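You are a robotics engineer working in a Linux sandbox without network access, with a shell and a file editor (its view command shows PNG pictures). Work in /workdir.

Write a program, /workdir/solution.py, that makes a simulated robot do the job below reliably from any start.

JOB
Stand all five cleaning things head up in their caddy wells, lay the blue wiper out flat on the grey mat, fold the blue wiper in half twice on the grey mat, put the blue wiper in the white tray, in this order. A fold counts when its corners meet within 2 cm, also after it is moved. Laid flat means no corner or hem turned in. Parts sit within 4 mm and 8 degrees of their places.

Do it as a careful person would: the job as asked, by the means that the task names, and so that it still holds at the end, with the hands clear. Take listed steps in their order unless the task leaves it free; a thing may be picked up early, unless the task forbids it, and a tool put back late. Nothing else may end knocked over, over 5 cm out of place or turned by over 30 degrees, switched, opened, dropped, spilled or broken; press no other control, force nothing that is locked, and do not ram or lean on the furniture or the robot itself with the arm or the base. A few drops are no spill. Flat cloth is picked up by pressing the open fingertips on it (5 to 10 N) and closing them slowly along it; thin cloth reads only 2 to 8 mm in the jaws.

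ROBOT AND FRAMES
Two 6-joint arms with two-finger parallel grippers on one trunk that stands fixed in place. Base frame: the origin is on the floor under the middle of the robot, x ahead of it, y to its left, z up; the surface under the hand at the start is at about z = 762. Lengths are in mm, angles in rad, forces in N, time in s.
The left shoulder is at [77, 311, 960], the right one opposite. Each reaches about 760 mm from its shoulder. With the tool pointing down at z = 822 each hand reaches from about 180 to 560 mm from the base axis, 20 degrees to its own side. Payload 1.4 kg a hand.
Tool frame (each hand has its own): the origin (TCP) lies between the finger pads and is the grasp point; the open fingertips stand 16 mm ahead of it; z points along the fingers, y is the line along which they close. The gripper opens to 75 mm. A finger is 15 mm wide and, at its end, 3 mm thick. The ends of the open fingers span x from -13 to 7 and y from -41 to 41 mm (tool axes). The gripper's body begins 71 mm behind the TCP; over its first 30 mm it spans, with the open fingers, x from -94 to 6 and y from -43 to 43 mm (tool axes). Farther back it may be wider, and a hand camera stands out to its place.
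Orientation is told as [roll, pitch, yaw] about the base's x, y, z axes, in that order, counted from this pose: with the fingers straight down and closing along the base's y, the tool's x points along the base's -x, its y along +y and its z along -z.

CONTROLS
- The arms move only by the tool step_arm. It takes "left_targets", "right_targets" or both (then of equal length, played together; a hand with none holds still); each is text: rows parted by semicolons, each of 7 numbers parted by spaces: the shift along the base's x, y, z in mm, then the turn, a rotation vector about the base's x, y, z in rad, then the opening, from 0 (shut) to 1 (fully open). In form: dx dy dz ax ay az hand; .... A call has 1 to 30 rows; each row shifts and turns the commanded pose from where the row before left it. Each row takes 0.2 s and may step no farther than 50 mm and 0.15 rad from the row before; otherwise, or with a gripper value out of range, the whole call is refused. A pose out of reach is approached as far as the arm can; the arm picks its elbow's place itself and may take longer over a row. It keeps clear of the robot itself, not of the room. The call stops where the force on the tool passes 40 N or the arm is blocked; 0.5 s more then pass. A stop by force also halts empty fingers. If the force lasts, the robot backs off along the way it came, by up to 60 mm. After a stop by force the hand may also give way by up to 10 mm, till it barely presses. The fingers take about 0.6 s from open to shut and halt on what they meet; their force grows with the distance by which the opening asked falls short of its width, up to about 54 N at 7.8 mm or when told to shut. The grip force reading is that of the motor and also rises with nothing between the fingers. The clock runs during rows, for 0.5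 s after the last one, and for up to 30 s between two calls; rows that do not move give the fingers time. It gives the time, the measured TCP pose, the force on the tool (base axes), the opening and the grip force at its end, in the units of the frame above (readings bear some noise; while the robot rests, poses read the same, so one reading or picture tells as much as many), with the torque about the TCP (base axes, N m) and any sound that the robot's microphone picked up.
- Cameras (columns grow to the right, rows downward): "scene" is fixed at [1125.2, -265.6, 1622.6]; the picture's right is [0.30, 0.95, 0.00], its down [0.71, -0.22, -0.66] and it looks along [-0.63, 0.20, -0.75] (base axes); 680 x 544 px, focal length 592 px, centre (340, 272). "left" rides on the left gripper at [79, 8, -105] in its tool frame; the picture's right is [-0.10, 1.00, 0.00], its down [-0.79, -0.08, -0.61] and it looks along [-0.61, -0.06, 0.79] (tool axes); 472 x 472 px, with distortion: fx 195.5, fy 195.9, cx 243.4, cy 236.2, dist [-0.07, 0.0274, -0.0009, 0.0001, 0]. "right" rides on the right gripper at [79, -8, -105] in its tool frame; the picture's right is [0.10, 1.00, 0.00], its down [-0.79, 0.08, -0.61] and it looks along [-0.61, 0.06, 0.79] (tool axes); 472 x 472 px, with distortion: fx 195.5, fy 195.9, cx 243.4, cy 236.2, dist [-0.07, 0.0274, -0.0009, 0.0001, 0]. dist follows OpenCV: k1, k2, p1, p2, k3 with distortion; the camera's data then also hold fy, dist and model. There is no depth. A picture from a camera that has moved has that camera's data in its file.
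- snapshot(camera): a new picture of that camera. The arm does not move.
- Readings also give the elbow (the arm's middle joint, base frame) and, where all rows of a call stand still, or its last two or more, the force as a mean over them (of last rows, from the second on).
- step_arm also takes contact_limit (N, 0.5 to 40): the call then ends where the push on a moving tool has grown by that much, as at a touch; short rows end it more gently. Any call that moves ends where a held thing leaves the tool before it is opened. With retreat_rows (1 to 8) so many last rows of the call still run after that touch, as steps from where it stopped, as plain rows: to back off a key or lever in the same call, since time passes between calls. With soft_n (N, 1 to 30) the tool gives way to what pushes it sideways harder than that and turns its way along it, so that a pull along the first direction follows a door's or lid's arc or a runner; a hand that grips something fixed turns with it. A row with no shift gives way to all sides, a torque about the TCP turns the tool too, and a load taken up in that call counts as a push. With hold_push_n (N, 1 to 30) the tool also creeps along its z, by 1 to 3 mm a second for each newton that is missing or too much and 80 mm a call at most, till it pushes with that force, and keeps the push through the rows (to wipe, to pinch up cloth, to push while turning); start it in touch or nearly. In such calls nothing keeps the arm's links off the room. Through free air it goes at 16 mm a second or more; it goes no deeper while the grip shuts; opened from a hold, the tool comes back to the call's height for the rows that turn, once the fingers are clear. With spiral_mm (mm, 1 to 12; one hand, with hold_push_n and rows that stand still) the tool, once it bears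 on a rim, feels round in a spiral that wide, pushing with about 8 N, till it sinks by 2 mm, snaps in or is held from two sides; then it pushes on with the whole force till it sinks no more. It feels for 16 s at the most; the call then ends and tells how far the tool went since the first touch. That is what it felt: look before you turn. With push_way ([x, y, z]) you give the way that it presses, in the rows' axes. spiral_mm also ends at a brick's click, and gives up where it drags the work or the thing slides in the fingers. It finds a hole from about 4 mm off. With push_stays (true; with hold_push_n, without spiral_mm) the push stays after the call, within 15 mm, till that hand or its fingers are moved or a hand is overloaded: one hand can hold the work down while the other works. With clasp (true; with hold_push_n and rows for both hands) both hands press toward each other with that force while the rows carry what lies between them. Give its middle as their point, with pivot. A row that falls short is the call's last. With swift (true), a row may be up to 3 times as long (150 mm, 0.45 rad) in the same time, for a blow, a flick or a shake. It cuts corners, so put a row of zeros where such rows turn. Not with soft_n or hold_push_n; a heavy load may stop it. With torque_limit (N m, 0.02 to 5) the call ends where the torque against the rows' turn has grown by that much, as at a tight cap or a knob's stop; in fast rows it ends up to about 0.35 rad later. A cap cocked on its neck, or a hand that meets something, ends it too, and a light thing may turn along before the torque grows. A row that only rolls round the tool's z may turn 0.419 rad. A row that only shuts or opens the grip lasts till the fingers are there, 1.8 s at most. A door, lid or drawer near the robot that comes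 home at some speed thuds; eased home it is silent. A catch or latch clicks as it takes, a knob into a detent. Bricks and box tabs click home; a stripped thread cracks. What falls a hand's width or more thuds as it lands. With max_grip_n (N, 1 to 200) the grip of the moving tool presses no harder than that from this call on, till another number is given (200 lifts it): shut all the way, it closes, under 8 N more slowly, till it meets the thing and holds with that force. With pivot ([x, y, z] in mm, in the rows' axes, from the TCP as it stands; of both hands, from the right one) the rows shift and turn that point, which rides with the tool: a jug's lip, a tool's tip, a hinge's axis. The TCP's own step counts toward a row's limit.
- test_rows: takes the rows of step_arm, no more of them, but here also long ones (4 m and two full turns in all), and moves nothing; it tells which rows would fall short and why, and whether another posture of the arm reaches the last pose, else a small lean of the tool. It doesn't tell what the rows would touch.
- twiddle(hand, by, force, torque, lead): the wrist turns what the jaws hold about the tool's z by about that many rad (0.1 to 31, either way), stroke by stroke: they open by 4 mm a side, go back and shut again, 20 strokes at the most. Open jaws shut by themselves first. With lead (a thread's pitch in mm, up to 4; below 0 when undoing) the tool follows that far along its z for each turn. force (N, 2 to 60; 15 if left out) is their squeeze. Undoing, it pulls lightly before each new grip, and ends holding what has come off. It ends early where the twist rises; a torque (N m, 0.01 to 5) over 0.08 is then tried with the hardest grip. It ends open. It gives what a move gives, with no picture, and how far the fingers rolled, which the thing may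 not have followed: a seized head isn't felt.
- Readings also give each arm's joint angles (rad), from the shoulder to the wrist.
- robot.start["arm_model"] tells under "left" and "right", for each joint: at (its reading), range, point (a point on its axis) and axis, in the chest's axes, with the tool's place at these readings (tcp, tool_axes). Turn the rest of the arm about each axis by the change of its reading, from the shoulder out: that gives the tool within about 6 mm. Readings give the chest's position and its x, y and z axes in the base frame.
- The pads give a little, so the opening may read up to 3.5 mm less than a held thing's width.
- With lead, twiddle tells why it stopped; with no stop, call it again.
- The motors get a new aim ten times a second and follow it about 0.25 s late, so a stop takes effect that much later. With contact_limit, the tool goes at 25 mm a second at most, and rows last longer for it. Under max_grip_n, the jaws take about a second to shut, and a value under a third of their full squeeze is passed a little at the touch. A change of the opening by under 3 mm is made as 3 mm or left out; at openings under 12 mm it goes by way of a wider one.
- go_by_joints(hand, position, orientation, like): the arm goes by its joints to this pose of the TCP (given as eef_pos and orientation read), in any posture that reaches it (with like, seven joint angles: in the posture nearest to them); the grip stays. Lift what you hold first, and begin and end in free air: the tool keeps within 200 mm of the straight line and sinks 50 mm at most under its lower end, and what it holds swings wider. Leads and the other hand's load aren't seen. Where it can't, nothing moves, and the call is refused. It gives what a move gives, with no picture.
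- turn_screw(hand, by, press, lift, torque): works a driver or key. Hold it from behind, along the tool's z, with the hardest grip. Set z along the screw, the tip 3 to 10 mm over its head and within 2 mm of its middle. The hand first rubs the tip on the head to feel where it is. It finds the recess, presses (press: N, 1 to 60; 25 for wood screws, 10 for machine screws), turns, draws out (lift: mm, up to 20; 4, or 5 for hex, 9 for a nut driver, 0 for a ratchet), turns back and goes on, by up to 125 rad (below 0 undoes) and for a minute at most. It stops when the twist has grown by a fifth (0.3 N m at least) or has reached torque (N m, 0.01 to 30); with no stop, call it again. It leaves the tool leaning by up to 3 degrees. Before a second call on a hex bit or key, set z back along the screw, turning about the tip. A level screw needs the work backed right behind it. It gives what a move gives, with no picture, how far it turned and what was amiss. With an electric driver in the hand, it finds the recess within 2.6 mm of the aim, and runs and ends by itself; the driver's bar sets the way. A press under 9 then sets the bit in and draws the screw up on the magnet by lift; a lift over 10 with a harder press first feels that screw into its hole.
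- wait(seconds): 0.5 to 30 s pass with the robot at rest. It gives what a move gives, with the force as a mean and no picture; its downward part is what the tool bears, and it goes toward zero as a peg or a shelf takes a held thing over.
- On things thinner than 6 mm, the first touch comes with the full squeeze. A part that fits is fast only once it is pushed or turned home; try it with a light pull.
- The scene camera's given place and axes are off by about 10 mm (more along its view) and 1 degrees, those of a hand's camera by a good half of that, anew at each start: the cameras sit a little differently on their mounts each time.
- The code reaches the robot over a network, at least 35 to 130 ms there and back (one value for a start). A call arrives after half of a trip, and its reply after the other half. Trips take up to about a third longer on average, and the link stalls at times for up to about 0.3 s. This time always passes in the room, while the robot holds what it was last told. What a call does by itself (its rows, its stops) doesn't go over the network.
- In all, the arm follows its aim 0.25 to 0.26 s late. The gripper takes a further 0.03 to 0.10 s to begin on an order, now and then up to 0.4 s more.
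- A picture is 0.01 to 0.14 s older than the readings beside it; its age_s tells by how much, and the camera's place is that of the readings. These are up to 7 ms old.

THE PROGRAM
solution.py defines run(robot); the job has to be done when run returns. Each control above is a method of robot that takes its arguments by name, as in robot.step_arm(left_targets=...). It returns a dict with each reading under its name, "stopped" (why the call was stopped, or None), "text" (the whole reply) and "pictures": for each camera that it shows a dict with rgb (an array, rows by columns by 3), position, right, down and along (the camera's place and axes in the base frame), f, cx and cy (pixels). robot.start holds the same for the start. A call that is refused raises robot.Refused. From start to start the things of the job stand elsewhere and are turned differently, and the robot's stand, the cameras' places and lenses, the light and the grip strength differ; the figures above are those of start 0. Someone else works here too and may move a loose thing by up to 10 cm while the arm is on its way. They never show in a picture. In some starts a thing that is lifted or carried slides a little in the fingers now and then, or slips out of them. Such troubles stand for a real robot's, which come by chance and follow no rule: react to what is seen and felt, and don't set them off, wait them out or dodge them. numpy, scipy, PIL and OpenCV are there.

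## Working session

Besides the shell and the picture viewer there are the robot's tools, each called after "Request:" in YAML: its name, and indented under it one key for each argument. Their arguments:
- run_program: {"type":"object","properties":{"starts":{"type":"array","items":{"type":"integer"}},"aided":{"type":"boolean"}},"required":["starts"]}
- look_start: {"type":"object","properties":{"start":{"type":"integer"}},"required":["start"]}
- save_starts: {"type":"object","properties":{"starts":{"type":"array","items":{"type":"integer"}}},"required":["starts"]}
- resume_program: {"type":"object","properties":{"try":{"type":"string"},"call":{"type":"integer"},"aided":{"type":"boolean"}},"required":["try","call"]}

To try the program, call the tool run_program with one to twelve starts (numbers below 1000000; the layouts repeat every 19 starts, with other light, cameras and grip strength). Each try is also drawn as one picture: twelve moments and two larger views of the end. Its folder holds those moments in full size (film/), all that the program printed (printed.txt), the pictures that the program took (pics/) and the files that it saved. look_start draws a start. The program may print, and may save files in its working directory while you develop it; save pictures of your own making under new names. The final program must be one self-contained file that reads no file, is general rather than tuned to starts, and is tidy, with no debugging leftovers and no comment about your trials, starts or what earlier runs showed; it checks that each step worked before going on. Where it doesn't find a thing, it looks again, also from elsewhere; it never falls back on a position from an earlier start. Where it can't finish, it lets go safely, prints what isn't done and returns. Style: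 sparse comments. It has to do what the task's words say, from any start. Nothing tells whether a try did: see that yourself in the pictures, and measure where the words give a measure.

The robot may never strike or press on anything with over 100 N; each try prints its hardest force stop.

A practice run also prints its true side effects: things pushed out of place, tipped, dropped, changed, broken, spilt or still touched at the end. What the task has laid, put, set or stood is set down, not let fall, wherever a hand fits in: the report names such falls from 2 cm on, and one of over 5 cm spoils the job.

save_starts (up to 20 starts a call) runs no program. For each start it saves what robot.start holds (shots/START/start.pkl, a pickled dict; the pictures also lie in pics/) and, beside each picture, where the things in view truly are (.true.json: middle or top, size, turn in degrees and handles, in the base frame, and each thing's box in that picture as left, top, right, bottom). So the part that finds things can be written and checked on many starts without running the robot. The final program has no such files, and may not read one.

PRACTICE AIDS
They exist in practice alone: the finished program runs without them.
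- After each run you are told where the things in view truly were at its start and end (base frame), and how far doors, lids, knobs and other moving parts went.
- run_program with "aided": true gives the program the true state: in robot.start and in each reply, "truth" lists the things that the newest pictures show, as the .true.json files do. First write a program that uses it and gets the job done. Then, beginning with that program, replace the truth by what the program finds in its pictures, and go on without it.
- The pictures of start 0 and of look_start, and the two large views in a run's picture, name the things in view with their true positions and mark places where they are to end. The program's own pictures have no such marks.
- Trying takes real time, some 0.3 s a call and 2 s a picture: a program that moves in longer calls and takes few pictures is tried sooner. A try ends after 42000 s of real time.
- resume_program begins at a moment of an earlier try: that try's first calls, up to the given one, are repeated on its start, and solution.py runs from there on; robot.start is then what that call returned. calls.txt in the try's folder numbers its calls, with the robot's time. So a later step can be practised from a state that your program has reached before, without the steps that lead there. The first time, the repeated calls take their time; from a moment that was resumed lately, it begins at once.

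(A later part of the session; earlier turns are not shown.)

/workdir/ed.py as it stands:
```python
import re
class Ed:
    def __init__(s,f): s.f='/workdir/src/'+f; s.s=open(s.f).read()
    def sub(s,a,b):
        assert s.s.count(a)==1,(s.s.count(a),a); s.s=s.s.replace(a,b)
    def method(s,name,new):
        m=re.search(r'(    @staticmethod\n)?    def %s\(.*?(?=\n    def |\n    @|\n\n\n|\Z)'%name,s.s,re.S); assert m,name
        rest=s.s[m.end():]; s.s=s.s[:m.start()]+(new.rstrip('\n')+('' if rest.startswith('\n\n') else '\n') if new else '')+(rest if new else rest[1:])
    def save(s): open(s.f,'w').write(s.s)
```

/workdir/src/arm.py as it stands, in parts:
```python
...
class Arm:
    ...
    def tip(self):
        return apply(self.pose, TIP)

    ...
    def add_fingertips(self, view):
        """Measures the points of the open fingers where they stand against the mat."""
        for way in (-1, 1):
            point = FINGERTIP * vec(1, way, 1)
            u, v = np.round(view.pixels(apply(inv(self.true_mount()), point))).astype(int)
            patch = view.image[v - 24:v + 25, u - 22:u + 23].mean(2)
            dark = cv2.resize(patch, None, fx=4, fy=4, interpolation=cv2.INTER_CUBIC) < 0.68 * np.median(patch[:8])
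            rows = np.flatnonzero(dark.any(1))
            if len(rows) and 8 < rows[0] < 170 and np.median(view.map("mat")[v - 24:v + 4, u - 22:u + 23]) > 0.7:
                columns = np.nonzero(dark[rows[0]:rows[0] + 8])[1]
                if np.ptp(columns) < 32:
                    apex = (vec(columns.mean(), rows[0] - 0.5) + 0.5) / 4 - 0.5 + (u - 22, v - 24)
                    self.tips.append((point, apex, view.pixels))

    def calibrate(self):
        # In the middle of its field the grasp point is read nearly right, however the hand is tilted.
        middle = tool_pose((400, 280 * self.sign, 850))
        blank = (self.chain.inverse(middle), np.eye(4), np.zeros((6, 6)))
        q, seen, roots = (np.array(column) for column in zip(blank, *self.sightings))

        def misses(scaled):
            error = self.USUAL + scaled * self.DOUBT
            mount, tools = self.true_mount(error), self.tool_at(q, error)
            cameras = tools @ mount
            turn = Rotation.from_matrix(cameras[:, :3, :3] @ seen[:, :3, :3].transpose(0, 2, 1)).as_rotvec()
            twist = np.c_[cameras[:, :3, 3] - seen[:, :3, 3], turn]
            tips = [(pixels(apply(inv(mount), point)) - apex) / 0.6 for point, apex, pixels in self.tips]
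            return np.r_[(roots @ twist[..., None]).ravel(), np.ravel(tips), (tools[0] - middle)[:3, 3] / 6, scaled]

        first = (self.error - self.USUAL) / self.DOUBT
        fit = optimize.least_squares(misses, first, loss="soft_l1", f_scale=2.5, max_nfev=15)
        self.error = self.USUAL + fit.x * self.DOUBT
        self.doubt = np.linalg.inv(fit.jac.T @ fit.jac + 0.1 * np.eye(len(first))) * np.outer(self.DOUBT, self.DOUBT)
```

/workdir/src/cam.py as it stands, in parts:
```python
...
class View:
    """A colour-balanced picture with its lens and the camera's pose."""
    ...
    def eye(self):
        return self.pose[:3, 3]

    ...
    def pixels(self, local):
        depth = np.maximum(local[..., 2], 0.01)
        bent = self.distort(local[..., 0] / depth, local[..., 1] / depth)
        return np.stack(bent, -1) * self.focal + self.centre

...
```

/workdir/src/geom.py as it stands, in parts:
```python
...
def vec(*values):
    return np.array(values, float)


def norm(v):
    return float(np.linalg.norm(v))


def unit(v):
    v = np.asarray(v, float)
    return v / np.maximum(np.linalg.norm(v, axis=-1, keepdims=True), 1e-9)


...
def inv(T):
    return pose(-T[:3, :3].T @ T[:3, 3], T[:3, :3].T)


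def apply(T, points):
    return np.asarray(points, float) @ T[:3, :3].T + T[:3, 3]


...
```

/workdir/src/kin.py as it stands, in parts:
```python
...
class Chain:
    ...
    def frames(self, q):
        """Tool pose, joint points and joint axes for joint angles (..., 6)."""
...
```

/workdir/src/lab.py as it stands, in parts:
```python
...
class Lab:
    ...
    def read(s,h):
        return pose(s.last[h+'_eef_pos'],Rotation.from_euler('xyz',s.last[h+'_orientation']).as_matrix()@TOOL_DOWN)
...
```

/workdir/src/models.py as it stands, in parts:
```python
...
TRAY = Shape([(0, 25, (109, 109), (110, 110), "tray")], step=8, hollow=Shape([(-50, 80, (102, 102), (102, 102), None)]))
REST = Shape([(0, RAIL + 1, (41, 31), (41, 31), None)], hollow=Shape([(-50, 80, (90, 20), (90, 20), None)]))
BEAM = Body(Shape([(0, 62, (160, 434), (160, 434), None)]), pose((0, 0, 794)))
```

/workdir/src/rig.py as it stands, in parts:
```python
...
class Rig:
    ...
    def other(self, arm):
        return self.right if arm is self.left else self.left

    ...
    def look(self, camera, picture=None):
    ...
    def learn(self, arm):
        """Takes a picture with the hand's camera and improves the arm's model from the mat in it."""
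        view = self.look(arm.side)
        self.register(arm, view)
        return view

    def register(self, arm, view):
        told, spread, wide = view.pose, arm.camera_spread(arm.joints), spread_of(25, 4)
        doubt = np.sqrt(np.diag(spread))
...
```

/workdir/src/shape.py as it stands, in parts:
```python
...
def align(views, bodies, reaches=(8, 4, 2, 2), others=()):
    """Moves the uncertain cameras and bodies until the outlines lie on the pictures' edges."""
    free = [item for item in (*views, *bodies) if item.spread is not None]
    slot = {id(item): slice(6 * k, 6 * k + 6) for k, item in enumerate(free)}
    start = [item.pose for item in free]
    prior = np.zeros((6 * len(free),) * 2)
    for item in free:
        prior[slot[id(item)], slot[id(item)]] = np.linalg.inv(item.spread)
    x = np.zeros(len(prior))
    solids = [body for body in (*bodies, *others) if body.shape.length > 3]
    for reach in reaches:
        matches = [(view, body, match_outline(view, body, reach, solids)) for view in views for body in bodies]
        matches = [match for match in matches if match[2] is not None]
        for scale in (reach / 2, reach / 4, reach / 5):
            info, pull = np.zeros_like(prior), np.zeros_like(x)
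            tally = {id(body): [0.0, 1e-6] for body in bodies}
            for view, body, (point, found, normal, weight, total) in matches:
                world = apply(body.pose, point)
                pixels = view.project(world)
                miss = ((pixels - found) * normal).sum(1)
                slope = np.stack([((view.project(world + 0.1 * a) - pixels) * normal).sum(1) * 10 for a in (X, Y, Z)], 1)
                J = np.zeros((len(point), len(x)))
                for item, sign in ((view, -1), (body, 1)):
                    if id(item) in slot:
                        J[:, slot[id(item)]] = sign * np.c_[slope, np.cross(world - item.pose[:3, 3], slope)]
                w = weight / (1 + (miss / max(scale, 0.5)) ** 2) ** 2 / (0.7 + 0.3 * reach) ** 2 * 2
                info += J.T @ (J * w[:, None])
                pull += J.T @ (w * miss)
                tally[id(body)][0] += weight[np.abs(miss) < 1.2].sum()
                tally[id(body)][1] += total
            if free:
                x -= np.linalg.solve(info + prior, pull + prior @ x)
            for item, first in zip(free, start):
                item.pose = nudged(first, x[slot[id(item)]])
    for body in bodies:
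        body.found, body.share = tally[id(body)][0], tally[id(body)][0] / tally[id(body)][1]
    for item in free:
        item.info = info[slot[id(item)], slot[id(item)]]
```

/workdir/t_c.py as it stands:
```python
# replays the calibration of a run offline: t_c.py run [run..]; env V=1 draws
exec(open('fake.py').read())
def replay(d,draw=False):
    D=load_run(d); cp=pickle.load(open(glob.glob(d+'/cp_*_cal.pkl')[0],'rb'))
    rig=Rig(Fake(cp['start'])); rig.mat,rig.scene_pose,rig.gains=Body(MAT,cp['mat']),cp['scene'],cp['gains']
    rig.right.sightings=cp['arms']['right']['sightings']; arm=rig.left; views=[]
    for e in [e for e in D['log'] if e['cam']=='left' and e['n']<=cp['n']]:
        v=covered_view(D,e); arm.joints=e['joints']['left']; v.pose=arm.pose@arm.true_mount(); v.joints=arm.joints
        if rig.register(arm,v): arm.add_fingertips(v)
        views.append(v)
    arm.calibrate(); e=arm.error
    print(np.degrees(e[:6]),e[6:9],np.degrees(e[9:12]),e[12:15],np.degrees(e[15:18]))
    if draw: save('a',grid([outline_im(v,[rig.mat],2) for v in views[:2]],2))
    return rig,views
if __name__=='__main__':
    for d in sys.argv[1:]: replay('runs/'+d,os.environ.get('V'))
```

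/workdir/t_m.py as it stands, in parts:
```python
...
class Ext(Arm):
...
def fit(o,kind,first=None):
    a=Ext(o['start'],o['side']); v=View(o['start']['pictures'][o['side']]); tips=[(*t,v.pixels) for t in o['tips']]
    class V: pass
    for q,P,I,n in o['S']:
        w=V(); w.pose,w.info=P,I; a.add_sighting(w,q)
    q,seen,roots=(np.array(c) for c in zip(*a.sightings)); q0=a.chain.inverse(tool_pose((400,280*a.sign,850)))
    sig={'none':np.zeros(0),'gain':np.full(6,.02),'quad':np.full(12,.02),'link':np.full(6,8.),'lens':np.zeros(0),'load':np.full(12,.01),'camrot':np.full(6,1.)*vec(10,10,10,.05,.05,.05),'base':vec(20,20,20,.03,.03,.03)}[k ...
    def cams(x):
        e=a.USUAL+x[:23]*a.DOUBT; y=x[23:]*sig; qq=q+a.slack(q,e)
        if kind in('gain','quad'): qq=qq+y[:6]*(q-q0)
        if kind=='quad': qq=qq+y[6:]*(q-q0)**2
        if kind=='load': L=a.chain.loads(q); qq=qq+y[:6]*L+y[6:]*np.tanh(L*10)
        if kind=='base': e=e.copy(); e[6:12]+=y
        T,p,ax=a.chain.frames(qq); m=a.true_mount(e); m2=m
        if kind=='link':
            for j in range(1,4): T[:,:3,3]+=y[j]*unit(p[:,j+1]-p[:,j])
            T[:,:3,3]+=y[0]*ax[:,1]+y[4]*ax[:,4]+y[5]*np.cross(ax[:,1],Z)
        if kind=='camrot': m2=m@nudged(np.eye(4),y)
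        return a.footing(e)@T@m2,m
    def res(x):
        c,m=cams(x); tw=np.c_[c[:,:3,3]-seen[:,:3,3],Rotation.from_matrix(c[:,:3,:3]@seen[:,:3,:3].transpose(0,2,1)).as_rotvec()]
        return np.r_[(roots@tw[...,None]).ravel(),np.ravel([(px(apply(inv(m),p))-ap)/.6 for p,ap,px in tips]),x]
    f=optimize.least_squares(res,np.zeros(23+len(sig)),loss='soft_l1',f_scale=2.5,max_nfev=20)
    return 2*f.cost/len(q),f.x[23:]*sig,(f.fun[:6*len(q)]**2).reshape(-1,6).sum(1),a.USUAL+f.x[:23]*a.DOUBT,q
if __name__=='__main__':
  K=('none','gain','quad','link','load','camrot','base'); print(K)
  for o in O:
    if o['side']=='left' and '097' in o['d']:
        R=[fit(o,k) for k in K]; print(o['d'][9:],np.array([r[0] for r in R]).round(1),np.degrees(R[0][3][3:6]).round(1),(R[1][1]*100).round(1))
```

```bash
cd /workdir && python3 - <<'E'
s=open('t_m.py').read()
s=s.replace("'base':vec","'damp':vec(.5),'tcp':vec(1,1,1),'damptcp':vec(.5,1,1,1),'free':np.full(4,15.),'joints':np.full(3,.1),'base':vec")
s=s.replace("        if kind=='camrot'","""        u=unit(p[:,3]-p[:,1]); sn=np.linalg.norm(np.cross(unit(p[:,2]-p[:,1]),unit(p[:,3]-p[:,2])),axis=1)[:,None]
        sh=e[6:9]+0*u
        if 'tcp' in kind:
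            d=sum(y[-3+j]*e[3+j]*np.cross(ax[:,3+j],T[:,:3,3]-p[:,3+j]) for j in range(3)); T[:,:3,3]-=d; sh=sh-d
        if 'damp' in kind: l=(y[0]+.2)**2; T[:,:3,3]-=u*(u*sh).sum(1)[:,None]*l/(sn**2+l)
        if kind=='free': T[:,:3,3]+=(u*y[0]+np.cross(ax[:,1],u)*y[1])*.1/sn**2+(u*y[2]+np.cross(ax[:,1],u)*y[3])*.3/sn
        if kind=='camrot'""")
s=s.replace("        if kind=='quad'","        if kind=='joints': qq=qq+np.r_[y,0,0,0]\n        if kind=='quad'")
s=s.replace("K=('none','gain','quad','link','load','camrot','base')","K=('none','damp','tcp','damptcp','free','joints')")
s=s.replace("(R[1][1]*100).round(1)","R[1][1]+.2,R[2][1],R[3][1],R[4][1].round()")
s=s.replace("for q,P,I,n in o['S']:","for q,P,I,n in [s for s in o['S'] if s[3]<62]:")
s=s.replace("o['side']=='left' and '097' in o['d']","'097' in o['d'] and fit(o,'none')[0]>5")
open('t_m.py','w').write(s)
E
time python3 t_m.py
```

```text
('none', 'damp', 'tcp', 'damptcp', 'free', 'joints')
start19 [16.6 16.6 16.5 16.5 16.5 16.5] [0.6 1.2 1.8] [-0.02] [-0.31  0.03 -0.09] [-0.23 -0.33  0.02 -0.08] [ 1. -1. -2.  2.]
start19 [73.3 51.9 72.9 51.8 50.  70.7] [ 5.7 -0.6 -1.2] [0.24] [-0.09  0.51 -0.69] [ 0.04 -0.04  0.02 -0.48] [-11.  -1.   8.  -0.]
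start20 [21.1 21.1 20.7 20.7 18.8 21. ] [-6.   3.4  5.3] [0.] [0.01 0.17 0.14] [-0.2   0.    0.17  0.14] [-3.  1.  4.  1.]
start23 [28.8 28.8 28.8 28.8 28.8 28.8] [-1.4  0.4  2.6] [0.01] [ 0.04 -0.23  0.03] [-0.19  0.04 -0.23  0.03] [ 2. -2. -1.  3.]
start23 [35.7 35.7 35.5 35.5 35.6 35.6] [-2.2 -1.8  0.9] [0.02] [0.2  0.06 0.42] [-0.17  0.2   0.06  0.42] [ 1.  2. -2. -2.]
start24 [72.1 65.  69.8 61.8 61.3 70.6] [-6.6 -0.6 -0. ] [0.39] [ 0.18 -1.16  3.4 ] [ 0.2   0.34 -0.51  0.27] [ 6. -7.  7. 27.]
start24 [5.7 4.3 5.4 4.3 3.3 4.7] [ 1.4  0.9 -2.6] [0.38] [-0.22 -0.28  0.44] [0.18 0.03 0.   0.13] [ 1.  0. -6. -1.]
start27 [42.3 41.5 42.  41.  36.5 42.1] [-4.3 -3.8 -8. ] [0.19] [0.06 0.07 0.11] [0.   0.13 0.07 0.15] [10. 11. -8. -5.]
start28 [39.  39.  38.8 38.8 38.8 38.9] [-1.  -1.4 -0.5] [0.05] [0.26 0.23 0.51] [-0.15  0.25  0.23  0.59] [-0.  0.  1. -1.]
start30 [7.6 7.5 7.5 7.4 6.3 7.4] [-4.3  0.   0.6] [0.11] [ 0.07 -0.   -0.02] [-0.09  0.09 -0.01 -0.09] [ 3.  6. -3. -6.]
start30 [43.3 43.1 43.2 43.  42.9 43.3] [ 0.  -0.6 -1.3] [0.14] [-0.31  0.24  0.2 ] [-0.05  0.53  0.24  0.15] [-3.  2.  2. -2.]
start31 [29.3 29.3 29.3 29.3 29.3 29.3] [ 0.1 -1.4 -1.1] [0.1] [-0.25  0.1   0.31] [-0.09 -0.26  0.09  0.32] [-4.  1.  3. -1.]
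start31 [13.2  5.2 12.7  5.2  4.6 12.4] [4.2 0.7 1.8] [0.22] [-0.02 -0.53  0.68] [ 0.02  0.02  0.24 -0.1 ] [-15.   2.   3.  -4.]
start33 [8.5 5.  8.3 5.  4.7 8.2] [ 4.  -2.2 -4.2] [0.35] [-0.08  0.04 -0.02] [ 0.16 -0.06  0.01 -0.1 ] [-13.   3.   6.  -6.]
start35 [120.8 120.8 119.6 119.6 119.9 120.6] [-3.3 -0.7 -2.3] [0.08] [ 0.29  0.41 -0.75] [-0.11  0.31  0.41 -0.72] [ 6. -3. -8.  8.]
start35 [28.  28.  27.5 27.5 27.8 27.9] [-1.3 -0.7  2.9] [0.02] [0.16 0.37 0.43] [-0.12  0.17  0.38  0.46] [-3.  3.  5. -4.]
start37 [114.5 111.7 113.1 108.7 104.6 112.1] [-7.7 -1.7  0.6] [0.42] [ 0.08 -0.65  1.64] [ 0.26  0.27 -0.71 -0.17] [ 6. -7. -3. 22.]
real	0m49.471s
user	0m49.547s
sys	0m0.105s
```

```bash
cd /workdir && cat > /tmp/a.py <<'E'
exec(open('t_m.py').read().split("if __name__")[0])
for o in O:
    if '097' in o['d']:
        a=Ext(o['start'],o['side']); v=View(o['start']['pictures'][o['side']])
        print(o['d'][14:],o['side'][0],*[np.array([ap-v.pixels(apply(inv(a.mount),p)) for p,ap in o['tips'] if p[1]*w>0]).round().astype(int).tolist() for w in (-1,1)])
E
python3 /tmp/a.py | sed 's/, /,/g'
```

```text
19 l [[8,-2],[8,-1],[8,-2],[-4,-11],[8,-1]] [[3,-2],[3,-2]]
19 r [[-5,7],[-5,6]] [[-3,7],[-3,7],[-3,7],[19,-14],[-3,7]]
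20 l [[-11,-1],[-11,0],[-11,-1]] [[1,0],[1,0]]
20 r [[-6,6],[-6,6],[-6,6],[-6,6]] [[-1,6],[-1,6],[-1,6],[-1,6]]
23 l [[-15,-8],[-15,-8],[-15,-8],[-15,-8],[5,-25]] [[-5,-8],[-5,-8],[-5,-8]]
23 r [[-7,6],[-7,6]] [[-10,5],[-10,5],[-10,5],[-30,-10]]
24 l [[7,-1],[7,-1],[7,-1],[-15,-19],[7,-1],[27,-14]] [[4,-1],[4,-1]]
24 r [[-4,-10],[-4,-10],[-4,-10]] [[-3,-10],[-3,-10],[-3,-10],[-3,-9]]
27 l [[4,-8],[4,-8],[-18,-29],[4,-8]] [[2,-7],[2,-7],[1,-7],[1,-7]]
27 r [[-1,-8],[-1,-8]] [[2,-8],[2,-8],[2,-8],[2,-8]]
28 l [[7,-1],[7,-1],[7,-1],[7,-1]] [[0,-1],[0,-1],[0,-1],[0,-1]]
28 r [[-9,0],[-9,0],[-9,2]] [[-11,1],[-11,1],[10,-16],[-11,1]]
30 l [[-5,-1],[-5,-1],[-5,-1],[-5,0]] [[0,-1],[0,-1],[0,-1],[0,-1]]
30 r [[0,-3],[0,-3],[0,-3],[0,-3]] [[-2,-3],[-2,-3],[-2,-3],[20,-24],[-2,-3]]
31 l [[9,-5],[9,-5],[9,-5],[-13,-25],[9,-5]] [[9,-5],[11,-5],[11,-6],[11,-5]]
31 r [[2,14],[2,13]] [[0,12],[0,12],[0,12],[0,12]]
33 l [[9,-2],[9,-2],[9,-2],[9,-2]] [[14,-2],[14,-2],[14,-2]]
33 r [[-3,-4],[-3,-4],[-3,-4]] [[-2,-4],[-2,-4],[-2,-4],[-2,-4]]
35 l [[9,0],[9,1],[-12,-19],[9,0],[-12,-15],[28,-3]] [[25,-16],[31,-7],[4,1]]
35 r [[-8,10],[-8,11],[-8,10],[-30,6]] [[-3,10],[-3,10],[-3,10],[-3,10]]
36 l [[1,-9],[1,-9],[1,-9],[1,-9]] [[14,-10],[14,-10]]
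36 r [[8,1],[8,1],[8,1],[8,1]] [[5,0],[5,-1],[5,-1],[5,0]]
37 l [[-1,-13],[-1,-13],[-1,-13],[-22,-34],[19,-29]] [[14,-31],[-2,-13]]
37 r [[-1,1],[-1,1],[-1,1],[-1,1]] [[-6,1],[-6,1],[-6,1]]
```

```bash
cd /workdir && python3 - <<'E'
s=open('t_m.py').read()
s=s.replace("tips=[(*t,v.pixels) for t in o['tips']]","tips=[(*t,v.pixels) for t in o['tips'] if norm(t[1]-v.pixels(apply(inv(a.mount),t[0])))<18 and (t[1]-v.pixels(apply(inv(a.mount),t[0]))).round().tolist()!=[-4,-11]]")
s=s.replace("K=('none','damp','tcp','damptcp','free','joints')","K=('none','damp','dls','dls6','free')")
s=s.replace("'damp':vec(.5),","'damp':vec(.5),'dls':vec(60.),'dls6':vec(60.,1),")
s=s.replace("        T,p,ax=a.chain.frames(qq); m","""        if 'dls' in kind:
            T,p,ax=a.chain.frames(q); W=200*np.exp(y[1]) if kind=='dls6' else 1000.
            J=np.concatenate([np.cross(ax,T[:,None,:3,3]-p),ax*W],-1).transpose(0,2,1)
            qq=qq+(J.transpose(0,2,1)@np.linalg.solve(J@J.transpose(0,2,1)+(y[0]+30)**2*np.eye(6),np.r_[e[6:9],0,0,0][None,:,None].repeat(len(q),0)))[...,0]; e=e.copy(); e[6:9]=0
        T,p,ax=a.chain.frames(qq); m""")
s=s.replace("'097' in o['d'] and fit(o,'none')[0]>5","fit(o,'none')[0]>4")
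s=s.replace("R[2][1],R[3][1],","R[2][1]+30,R[3][1]+(30,0),R[1][3][6:9].round(),")
open('t_m.py','w').write(s)
E
time python3 t_m.py
```

```text
('none', 'damp', 'dls', 'dls6', 'free')
start0 [10.6 10.6 11.3 11.5 10.5] [0.7 1.2 2. ] [0.] [14.96] [14.89  1.36] [12. 28. -1.] [ 1. -1. -3.  2.]
start0 [54.  42.  48.3 42.2 39.2] [ 5.3 -0.8 -1.2] [0.33] [-28.12] [-5.83 -0.95] [32. 26. -0.] [-36.  -4.  16.  -0.]
start1 [27.9 28.  28.9 29.1 24.6] [-6.2  3.2  4.8] [0.03] [21.31] [21.02  1.07] [-21.   7.   8.] [-11.   2.  14.   3.]
start13 [9.3 3.9 3.8 3.9 3.5] [ 3.3  3.8 -0.9] [0.37] [13.15] [0.63 0.19] [15. 13.  1.] [-10.   3.   1.  -7.]
start14 [9.1 5.1 5.  5.1 4.5] [ 4.3 -2.2 -4. ] [0.39] [0.24] [0.78 1.08] [20.  9. -5.] [-13.   3.   7.  -5.]
start18 [17.6 15.8 17.  17.2  8.6] [-7.1 -1.6  1. ] [0.56] [48.11] [47.76  1.41] [-13.  -3.   5.] [  3. -14.   1.  34.]
start18 [21.6 21.6 21.4 21.4 21.2] [-2.2  0.5 -3.3] [0.01] [3.51] [2.18 0.01] [-7. -6.  1.] [-8.  1.  7. -1.]
start2 [14.1 12.6 15.3 15.  11. ] [ 2.7  0.3 -2.5] [0.13] [19.71] [16.2   0.71] [17. -5. -3.] [ -5. -12.   8.  30.]
start3 [11.5  7.7 17.  13.1  7. ] [3.6 1.3 1. ] [0.22] [28.1] [19.79  0.29] [14. 27. -3.] [-5.  5. -5. -7.]
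start4 [5.7 5.5 5.7 5.9 3.7] [-2.3 -1.8  0.9] [0.14] [20.55] [21.51  0.99] [  2. -15.  -0.] [ 2.  4. -1. -4.]
start6 [17.7 15.5 19.9 15.9 15.3] [ 4.2 -4.2  3.2] [0.21] [13.06] [ 7.42 -0.75] [29.  0. -3.] [-15.   4.   7.  -6.]
start7 [11.3 11.4 11.5 11.   4.9] [ 3.2  1.  -1. ] [0.56] [61.88] [ 0.69 -0.2 ] [ 4.  2. -3.] [-8. -2.  6.  5.]
start20 [26.1 26.2 26.2 25.4 23. ] [-6.   3.4  5.3] [-0.] [12.92] [ 9.11 -0.35] [-18.  -0.   5.] [-2.  1.  4. -0.]
start21 [8.2 7.  6.8 6.8 3.4] [ 2.4  0.5 -2.4] [0.24] [6.3] [ 3.73 -0.17] [11.  4. -2.] [-1.  6.  0. -9.]
start21 [6.9 6.9 6.8 6.8 5.2] [-0.1 -2.4  0.2] [-0.01] [2.2] [ 1.52 -0.04] [-3. -2. -3.] [-0. -9. -3.  2.]
start22 [7.9 5.6 7.9 6.4 5.2] [3.1 1.3 1.1] [0.25] [3.49] [ 7.44 -0.5 ] [19. 16. -2.] [-9.  7. -1. -6.]
start25 [4.6 3.2 3.3 3.4 3. ] [ 4.  -4.3  3.6] [0.32] [23.81] [0.1  0.44] [14. -2. -1.] [-14.  -2.   6.  -1.]
start26 [10.4  6.3  5.   4.7  3.9] [ 3.1  1.  -0.7] [0.37] [-9.8] [ 3.93 -0.43] [15.  5. -2.] [-6.  3.  5. -2.]
start29 [16.2 15.7 19.3 15.5 15.3] [ 1.5 -1.9  0.1] [-0.14] [13.46] [ 9.6  -0.47] [14. 10.  0.] [-8. -2.  9.  3.]
start30 [7.7 7.4 7.6 7.6 6.1] [-4.5  0.   0.7] [0.14] [23.34] [25.22  0.82] [-14.  -2.   3.] [ 4.  5. -4. -4.]
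start31 [13.   5.6 42.6 22.4  5. ] [4.2 0.7 1.8] [0.22] [-34.45] [-16.42  -0.24] [32. 32. -2.] [-17.   3.   3.  -3.]
start32 [13.6  6.2 15.6 15.2  4.3] [ 4.3  4.  -0.2] [0.3] [24.26] [-21.6    0.84] [13. 37.  0.] [-8. -1. -4. -3.]
start33 [8.7 5.3 5.2 5.4 4.8] [ 3.9 -2.2 -4.3] [0.36] [1.38] [-0.81  0.3 ] [21. 10. -2.] [-15.   2.   8.  -5.]
start37 [19.6 17.4 18.5 18.8  8.9] [-7.3 -1.5  0.7] [0.46] [44.17] [44.    1.58] [-16.  -3.   6.] [ 4.  1. -1. 10.]
start19 [32.2 11.  26.5 16.7  9. ] [ 5.8 -0.6 -1. ] [0.24] [-34.87] [-12.39  -0.24] [28. 44. -1.] [-11.  -1.   7.  -0.]
start20 [21.1 21.1 21.  20.6 18.8] [-6.   3.4  5.3] [0.] [14.2] [10.65 -0.18] [-18.  -2.   6.] [-3.  1.  4.  1.]
start24 [22.3 15.  16.3 16.3 11.3] [-6.5 -0.6  0.3] [0.4] [52.79] [52.64  2.21] [-22.  11.  -2.] [ 6. -7.  7. 27.]
start24 [5.7 4.3 4.5 5.  3.3] [ 1.4  0.9 -2.6] [0.38] [34.53] [-32.61   1.42] [-3. 15.  3.] [ 1.  0. -6. -1.]
start27 [14.1 13.3 13.2 13.4  8.5] [-4.1 -3.8 -7.8] [0.2] [31.56] [31.55  1.59] [-21.   3.  -1.] [10. 10. -8. -4.]
start30 [7.6 7.5 7.6 7.7 6.3] [-4.3  0.   0.6] [0.11] [21.52] [23.42  0.67] [-14.  -2.   4.] [ 3.  6. -3. -6.]
start31 [13.2  5.2 41.5 21.6  4.6] [4.2 0.7 1.8] [0.22] [-37.38] [-18.59  -0.11] [32. 31. -2.] [-15.   2.   3.  -4.]
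start33 [8.5 5.  5.  5.1 4.7] [ 4.  -2.2 -4.2] [0.35] [0.48] [1.62 0.22] [22. 10. -3.] [-13.   3.   6.  -6.]
start35 [5.5 5.5 5.5 5.4 4.4] [-3.2 -0.6 -2.4] [0.17] [14.39] [19.94 -0.31] [-5. -5. -1.] [ 3.  0. -4.  3.]
start37 [20.1 17.1 18.4 18.7  9.4] [-7.5 -1.6  0.7] [0.47] [47.14] [47.14  1.66] [-17.  -2.   6.] [ 4. -3. -1. 17.]
real	2m29.103s
user	2m29.221s
sys	0m0.036s
```

```bash
cd /workdir && python3 - <<'E'
s=open('t_m.py').read()
s=s.replace("K=('none','damp','dls','dls6','free')","K=('none','free','imp','impc','both')")
s=s.replace("'damp':vec(.5),","'damp':vec(.5),'imp':vec(40.,30,30,10),'impc':vec(40.,1,1,1),'both':np.r_[np.full(4,15.),np.full(12,.02)],")
s=s.replace("        if 'dls' in kind:","""        if 'imp' in kind:
            q1=qq
            for it in range(6):
                T,p,ax=a.chain.frames(qq); J=np.concatenate([np.cross(ax,T[:,None,:3,3]-p),ax*1000],-1).transpose(0,2,1)
                d=np.tile(y[1:4],(len(q),1)) if kind=='imp' else -sum(y[1+j]*e[3+j]*np.cross(ax[:,3+j],T[:,:3,3]-p[:,3+j]) for j in range(3))
                qq=qq*.3+.7*(q1+(J.transpose(0,2,1)@np.linalg.solve(J@J.transpose(0,2,1)+(y[0]+30)**2*np.eye(6),np.c_[d,0*d][...,None]))[...,0])
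        if kind=='both': qq=qq+y[4:10]*(q-q0)+y[10:]*(q-q0)**2
        if 'dls' in kind:""")
s=s.replace("if kind=='free'","if kind in('free','both')")
s=s.replace("fit(o,'none')[0]>4","o['d'][5:]+o['side'][0] in '097_start19r 097_start20l 097_start24l 097_start27l 097_start31r 097_start33l 097_start37l'")
s=s.replace("R[1][1]+.2,R[2][1]+30,R[3][1]+(30,0),R[1][3][6:9].round(),R[4][1].round()","R[2][1].round(),R[2][3][6:9].round(),R[3][1],R[1][2].round()")
open('t_m.py','w').write(s)
E
time python3 t_m.py
```

```text
('none', 'free', 'imp', 'impc', 'both')
start19 [32.2  9.   9.6 25.8  7.9] [ 5.8 -0.6 -1. ] [ 2. 20. 30. -3.] [ 6. 17. -1.] [-14.32   0.74  -1.04  -0.03] [ 1.  4.  1.  4.  3.  2.  3. 61.]
start20 [21.1 18.8 20.4 20.7 17.3] [-6.   3.4  5.3] [47.  4. 12.  7.] [-22. -12.   0.] [-13.71   0.     0.17   0.15] [  8.  10.   2.   3.   7.   3.   1. 528.   3.   1.]
start24 [22.3 11.3 15.1 13.7  8.4] [-6.5 -0.6  0.3] [  3. -28.  16.  -6.] [ 7. -5.  0.] [69.88  0.63  0.35  1.74] [34. 33. 13. 10.  6.  4. 12.  1.  1.  3.  4.]
start27 [14.1  8.5 13.4 13.7  7.7] [-4.1 -3.8 -7.8] [ -3. -16.  -3.  -0.] [-4.  6. -1.] [28.31  0.16  0.09  0.11] [  2.   1.   3.   1.   3.   2.   1. 143.   1.   5.   2.   2.]
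start31 [13.2  4.6  3.7 11.1  3.9] [4.2 0.7 1.8] [-12.  19.  11.  -6.] [12. 19.  0.] [21.56  0.34 -0.1   0.18] [1. 1. 4. 2. 1. 2. 1. 4.]
start33 [8.5 4.7 4.6 8.4 4. ] [ 4.  -2.2 -4.2] [-6. 21.  7. -4.] [ 1.  4. -1.] [27.57  0.09 -0.02 -0.  ] [ 1.  1.  2.  2.  1.  3.  1. 45.  1.  4.  1.  2.]
start37 [20.1  9.4 17.3 15.   8.7] [-7.5 -1.6  0.7] [28. -8. 11.  7.] [ -9. -12.   1.] [44.76  0.39 -0.44  0.1 ] [11. 18.  5.  8. 15.  4. 20.  1.  1.]
real	0m48.718s
user	0m48.662s
sys	0m0.137s
```

```bash
cd /workdir && cat > /tmp/e.py <<'E'
from ed import Ed
e=Ed('arm.py')
e.sub('''            rows = np.flatnonzero(dark.any(1))
''','''            labels = ndimage.label(dark)[0]
            dark &= labels == np.bincount(labels[-1], dark[-1]).argmax()
            rows = np.flatnonzero(dark.any(1))
''')
e.sub('''        q, seen, roots = (np.array(column) for column in zip(blank, *self.sightings))
''','''        q, seen, roots = (np.array(column) for column in zip(blank, *self.sightings))
        agreeing = [tip for tip in self.tips if sum(norm(tip[1] - other[1]) < 2 for other in self.tips) > 1]
''')
e.sub("for point, apex, pixels in self.tips]","for point, apex, pixels in agreeing]")
e.save()
e=Ed('shape.py')
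e.sub('''    prior = np.zeros((6 * len(free),) * 2)
''','''    # The last unknown is how many pixels outside the true outline the edges show.
    prior = np.eye(6 * len(free) + 1) * (4 if all(view.spread is None for view in views) else 1e6)
''')
e.sub("miss = ((pixels - found) * normal).sum(1)\n","miss = ((pixels - found) * normal).sum(1) + x[-1]\n")
e.sub('''                J = np.zeros((len(point), len(x)))
''','''                J = np.zeros((len(point), len(x)))
                J[:, -1] = 1
''')
e.sub('''            if free:
                x -= np.linalg.solve(info + prior, pull + prior @ x)
''','''            x -= np.linalg.solve(info + prior, pull + prior @ x)
            x[-1] = np.clip(x[-1], -1, 1)
''')
e.save()
e=Ed('models.py')
e.sub("RAIL + 1, (41","RAIL + 3, (41"); e.save()
E
PYTHONPATH=. python3 /tmp/e.py; sed -i 's/arm.calibrate(); e=arm.error/arm.calibrate(); e=arm.error; print([t[1].round().astype(int).tolist() for t in arm.tips])/' t_c.py; python3 t_c.py 097_start35 097_start37 097_start24| grep -v register; grep -n "bru" runs/097_start35/dbg.txt | cut -c1-150 | head -30
```

```text
[[198, 220], [198, 221], [320, 195], [177, 202], [322, 208], [198, 220], [176, 205], [300, 212], [218, 216]]
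[ 0.08 -0.22 -0.22 -3.51 -0.56 -2.4 ] [-7.1  -1.66  1.02] [-0.02 -0.84 -0.47] [-4.96  1.37 -5.25] [ 0.5  -0.11 -0.22]
[[188, 208], [187, 208], [306, 185], [293, 200], [188, 208], [165, 186], [293, 200], [207, 192]]
[-0.06 -0.47  1.7  -7.21 -1.72  0.98] [-14.15   2.28   6.18] [-0.02 -1.09  0.32] [ 1.04  8.45 -1.01] [-0.41  0.09 -0.27]
[[196, 219], [196, 219], [306, 190], [300, 211], [196, 219], [174, 201], [300, 211], [196, 219], [300, 211], [216, 206]]
[ 0.08 -0.67  0.31 -6.21 -0.81  0.5 ] [-18.6   10.02   0.54] [-0.14 -1.02 -0.51] [-4.88  1.32 -5.26] [ 0.06  0.35 -0.15]
27:[94 #62] locate bru s0.57 f90 u0.87 [ 0.3 -0.3  0.3] tilt 90/90 
39:[148 #83] MOVE board brush True cost 3.0 lean 1.3 h66 board brush
40:[153 #85] confirm bru s0.56 f43 u0.81 [ 0.2 -3.3 -0.8] tilt 90/90
41:[155 #87] confirm bru s0.56 f101 u0.85 [-0.5 -4.5 -3.2] tilt 90/90
44:[169 #95] sight1 bru s0.59 f51 u0.00 [ 2.5  7.7 -4.5] tilt 8/1 [ 2.2 -1.3 15. ]
46:[170 #97] sight0 bru s0.37 f32 u0.00 [-2.8 13.5  2.5] tilt 0/8 [-0.2 -0.2  0.5]
48:[171 #99] sight1 bru s0.53 f44 u0.00 [ 0.8 12.9  5. ] tilt 2/8 [-5.4  0.   2.7]
50:[172 #101] sight0 bru s0.52 f44 u0.00 [ 1.3 11.1  2.1] tilt 2/9 [ 0.  -0.2  0.2]
56:[212 #114] sight1 bru s0.90 f76 u0.00 [-5.3  0.4 -7.4] tilt 97/100 [ 5.2  0.9 -8.2]
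57:[213 #116] sight0 bru s0.91 f77 u0.00 [-5.7  0.5 -7.7] tilt 91/93 [ 0.1  0.1 -0.4]
65:[235 #133] locate bru s0.76 f125 u0.96 [-1.4 -0.9 -1.7] tilt 90/90 
77:[264 #156] locate bru s0.71 f119 u0.96 [ 0.1  0.5 -2. ] tilt 91/90 
109:[365 #221] locate bru s0.75 f135 u0.97 [-1.1 -0.7 -1.9] tilt 91/90 
111:[365 #221] MOVE board brush True cost 2.4 lean 1.3 h86 board brush
112:[375 #223] confirm bru s0.66 f49 u0.90 [-4.4 -1.1 -4.5] tilt 91/90
113:[377 #225] confirm bru s0.58 f108 u0.94 [-6.1 -1.7 -4.9] tilt 91/90
116:[392 #234] sight1 bru s0.54 f55 u0.00 [ 4.2 10.7  3.6] tilt 2/1 [-0.8 -1.8  9.3]
118:[394 #236] sight0 bru s0.57 f58 u0.00 [ 2.1 12.3  4.4] tilt 1/2 [ 1.8 -0.  -0.6]
120:[395 #238] sight0 bru s0.61 f64 u0.00 [ 4.3 11.8  1.9] tilt 1/2 [0.  0.1 0.5]
125:[430 #250] sight0 bru s0.52 f53 u0.00 [4.  7.7 0.8] tilt 1/2 [0.1 0.4 0.5]
130:[465 #262] sight0 bru s0.59 f61 u0.00 [5.2 7.5 0.9] tilt 1/2 [-0.1  0.1  0.3]
135:[480 #270] sight0 bru s0.62 f65 u0.00 [ 5.6 10.   0.2] tilt 0/1 [0.  0.3 0.4]
140:[516 #282] sight0 bru s0.46 f47 u0.00 [5.8 8.5 4.3] tilt 2/4 [ 0.4  0.4 -1.1]
145:[551 #294] sight0 bru s0.54 f56 u0.00 [ 5.8 10.6  4.6] tilt 1/3 [ 0.4  0.1 -1. ]
150:[566 #302] sight0 bru s0.57 f60 u0.00 [5.9 9.5 3.8] tilt 1/2 [ 0.7 -0.  -1.1]
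155:[601 #314] sight0 bru s0.57 f59 u0.00 [6.8 6.2 4. ] tilt 0/1 [-0.1  0.2 -0.4]
160:[636 #326] sight0 bru s0.60 f62 u0.00 [5.9 7.6 4.3] tilt 1/2 [ 0.2  0.  -0.6]
175:[685 #358] locate bru s0.45 f36 u0.82 [-0.4  0.1  0.1] tilt 0/0 
196:[777 #400] locate bru s0.46 f34 u0.79 [-1.5  0.4  0.2] tilt 0/0 
199:[777 #400] SEATS dis [-1, 0, 6] t0 tub [1, 0, 6] t0 pen [1, 0, 6] t0 bru [0, 1, 6] t0 bot [1, 2, 6] t0
```

```bash
cd /workdir && cat > /tmp/e.py <<'E'
from ed import Ed
e=Ed('arm.py')
e.sub("if np.ptp(columns) < 32:","if np.ptp(columns) < 32 and not dark[:rows[0] + 12, [0, -1]].any():")
e.sub('''        agreeing = [tip for tip in self.tips if sum(norm(tip[1] - other[1]) < 2 for other in self.tips) > 1]
''','''        near = lambda apex, reach: sum(norm(apex - tip[1]) < reach for tip in self.tips)
        agreeing = [tip for tip in self.tips if 2 * near(tip[1], 2) > near(tip[1], 55)]
''')
e.save()
e=Ed('rig.py')
e.sub('''        view = self.look(arm.side)
        self.register(arm, view)
        return view
''','''        view = self.look(arm.side)
        if arm.gap > 74 and len(arm.tips) < 12:
            arm.add_fingertips(view)
        self.register(arm, view)
        return view
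''')
e.save()
E
PYTHONPATH=. python3 /tmp/e.py; python3 t_c.py 097_start35 097_start37 097_start24 097_start20 097_start23 097_start36 | grep -v register
```

```text
[[198, 220], [198, 221], [198, 220], [300, 212]]
[ 0.08 -0.25 -0.18 -3.47 -0.52 -2.41] [-6.7  -2.46  0.72] [-0.02 -0.8  -0.46] [-4.63  1.31 -6.08] [ 0.46 -0.13 -0.23]
[[188, 208], [188, 208], [293, 200], [188, 208], [293, 200]]
[-0.06 -0.5   1.8  -7.29 -1.7   0.92] [-14.2    1.88   6.71] [-0.01 -1.02  0.35] [ 0.98  8.45 -1.15] [-0.43  0.11 -0.28]
[[196, 219], [196, 219], [300, 211], [196, 219], [300, 211], [196, 219], [300, 211]]
[ 0.08 -0.71  0.33 -6.2  -0.8   0.46] [-18.54   9.79   0.65] [-0.15 -1.01 -0.49] [-4.92  1.34 -5.24] [ 0.05  0.36 -0.17]
[[178, 220], [178, 220], [297, 211], [178, 220], [297, 211]]
[ 0.03 -0.34  0.42 -6.28  3.62  5.11] [-20.82  -1.91   6.85] [-0.15 -0.05 -0.17] [ 2.18 -1.05 12.67] [ 0.05  0.61 -0.44]
[[173, 212], [173, 212], [291, 203], [173, 212], [177, 207], [291, 203], [173, 212], [291, 203]]
[ 0.08 -0.16  0.3  -1.59  0.48  2.7 ] [  8.66 -10.94  -0.44] [ 0.07 -0.81 -0.47] [ 6.13  4.13 12.94] [ 0.09  0.28 -0.55]
[[190, 211], [189, 211], [309, 201], [189, 211], [309, 201], [190, 211], [309, 201]]
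[ 0.25 -0.13  0.14 -0.05  1.1  -5.3 ] [14.78 17.5  -1.02] [ 0.03 -0.96 -1.58] [-3.63  4.74 14.82] [-0.03 -0.45 -0.21]
```

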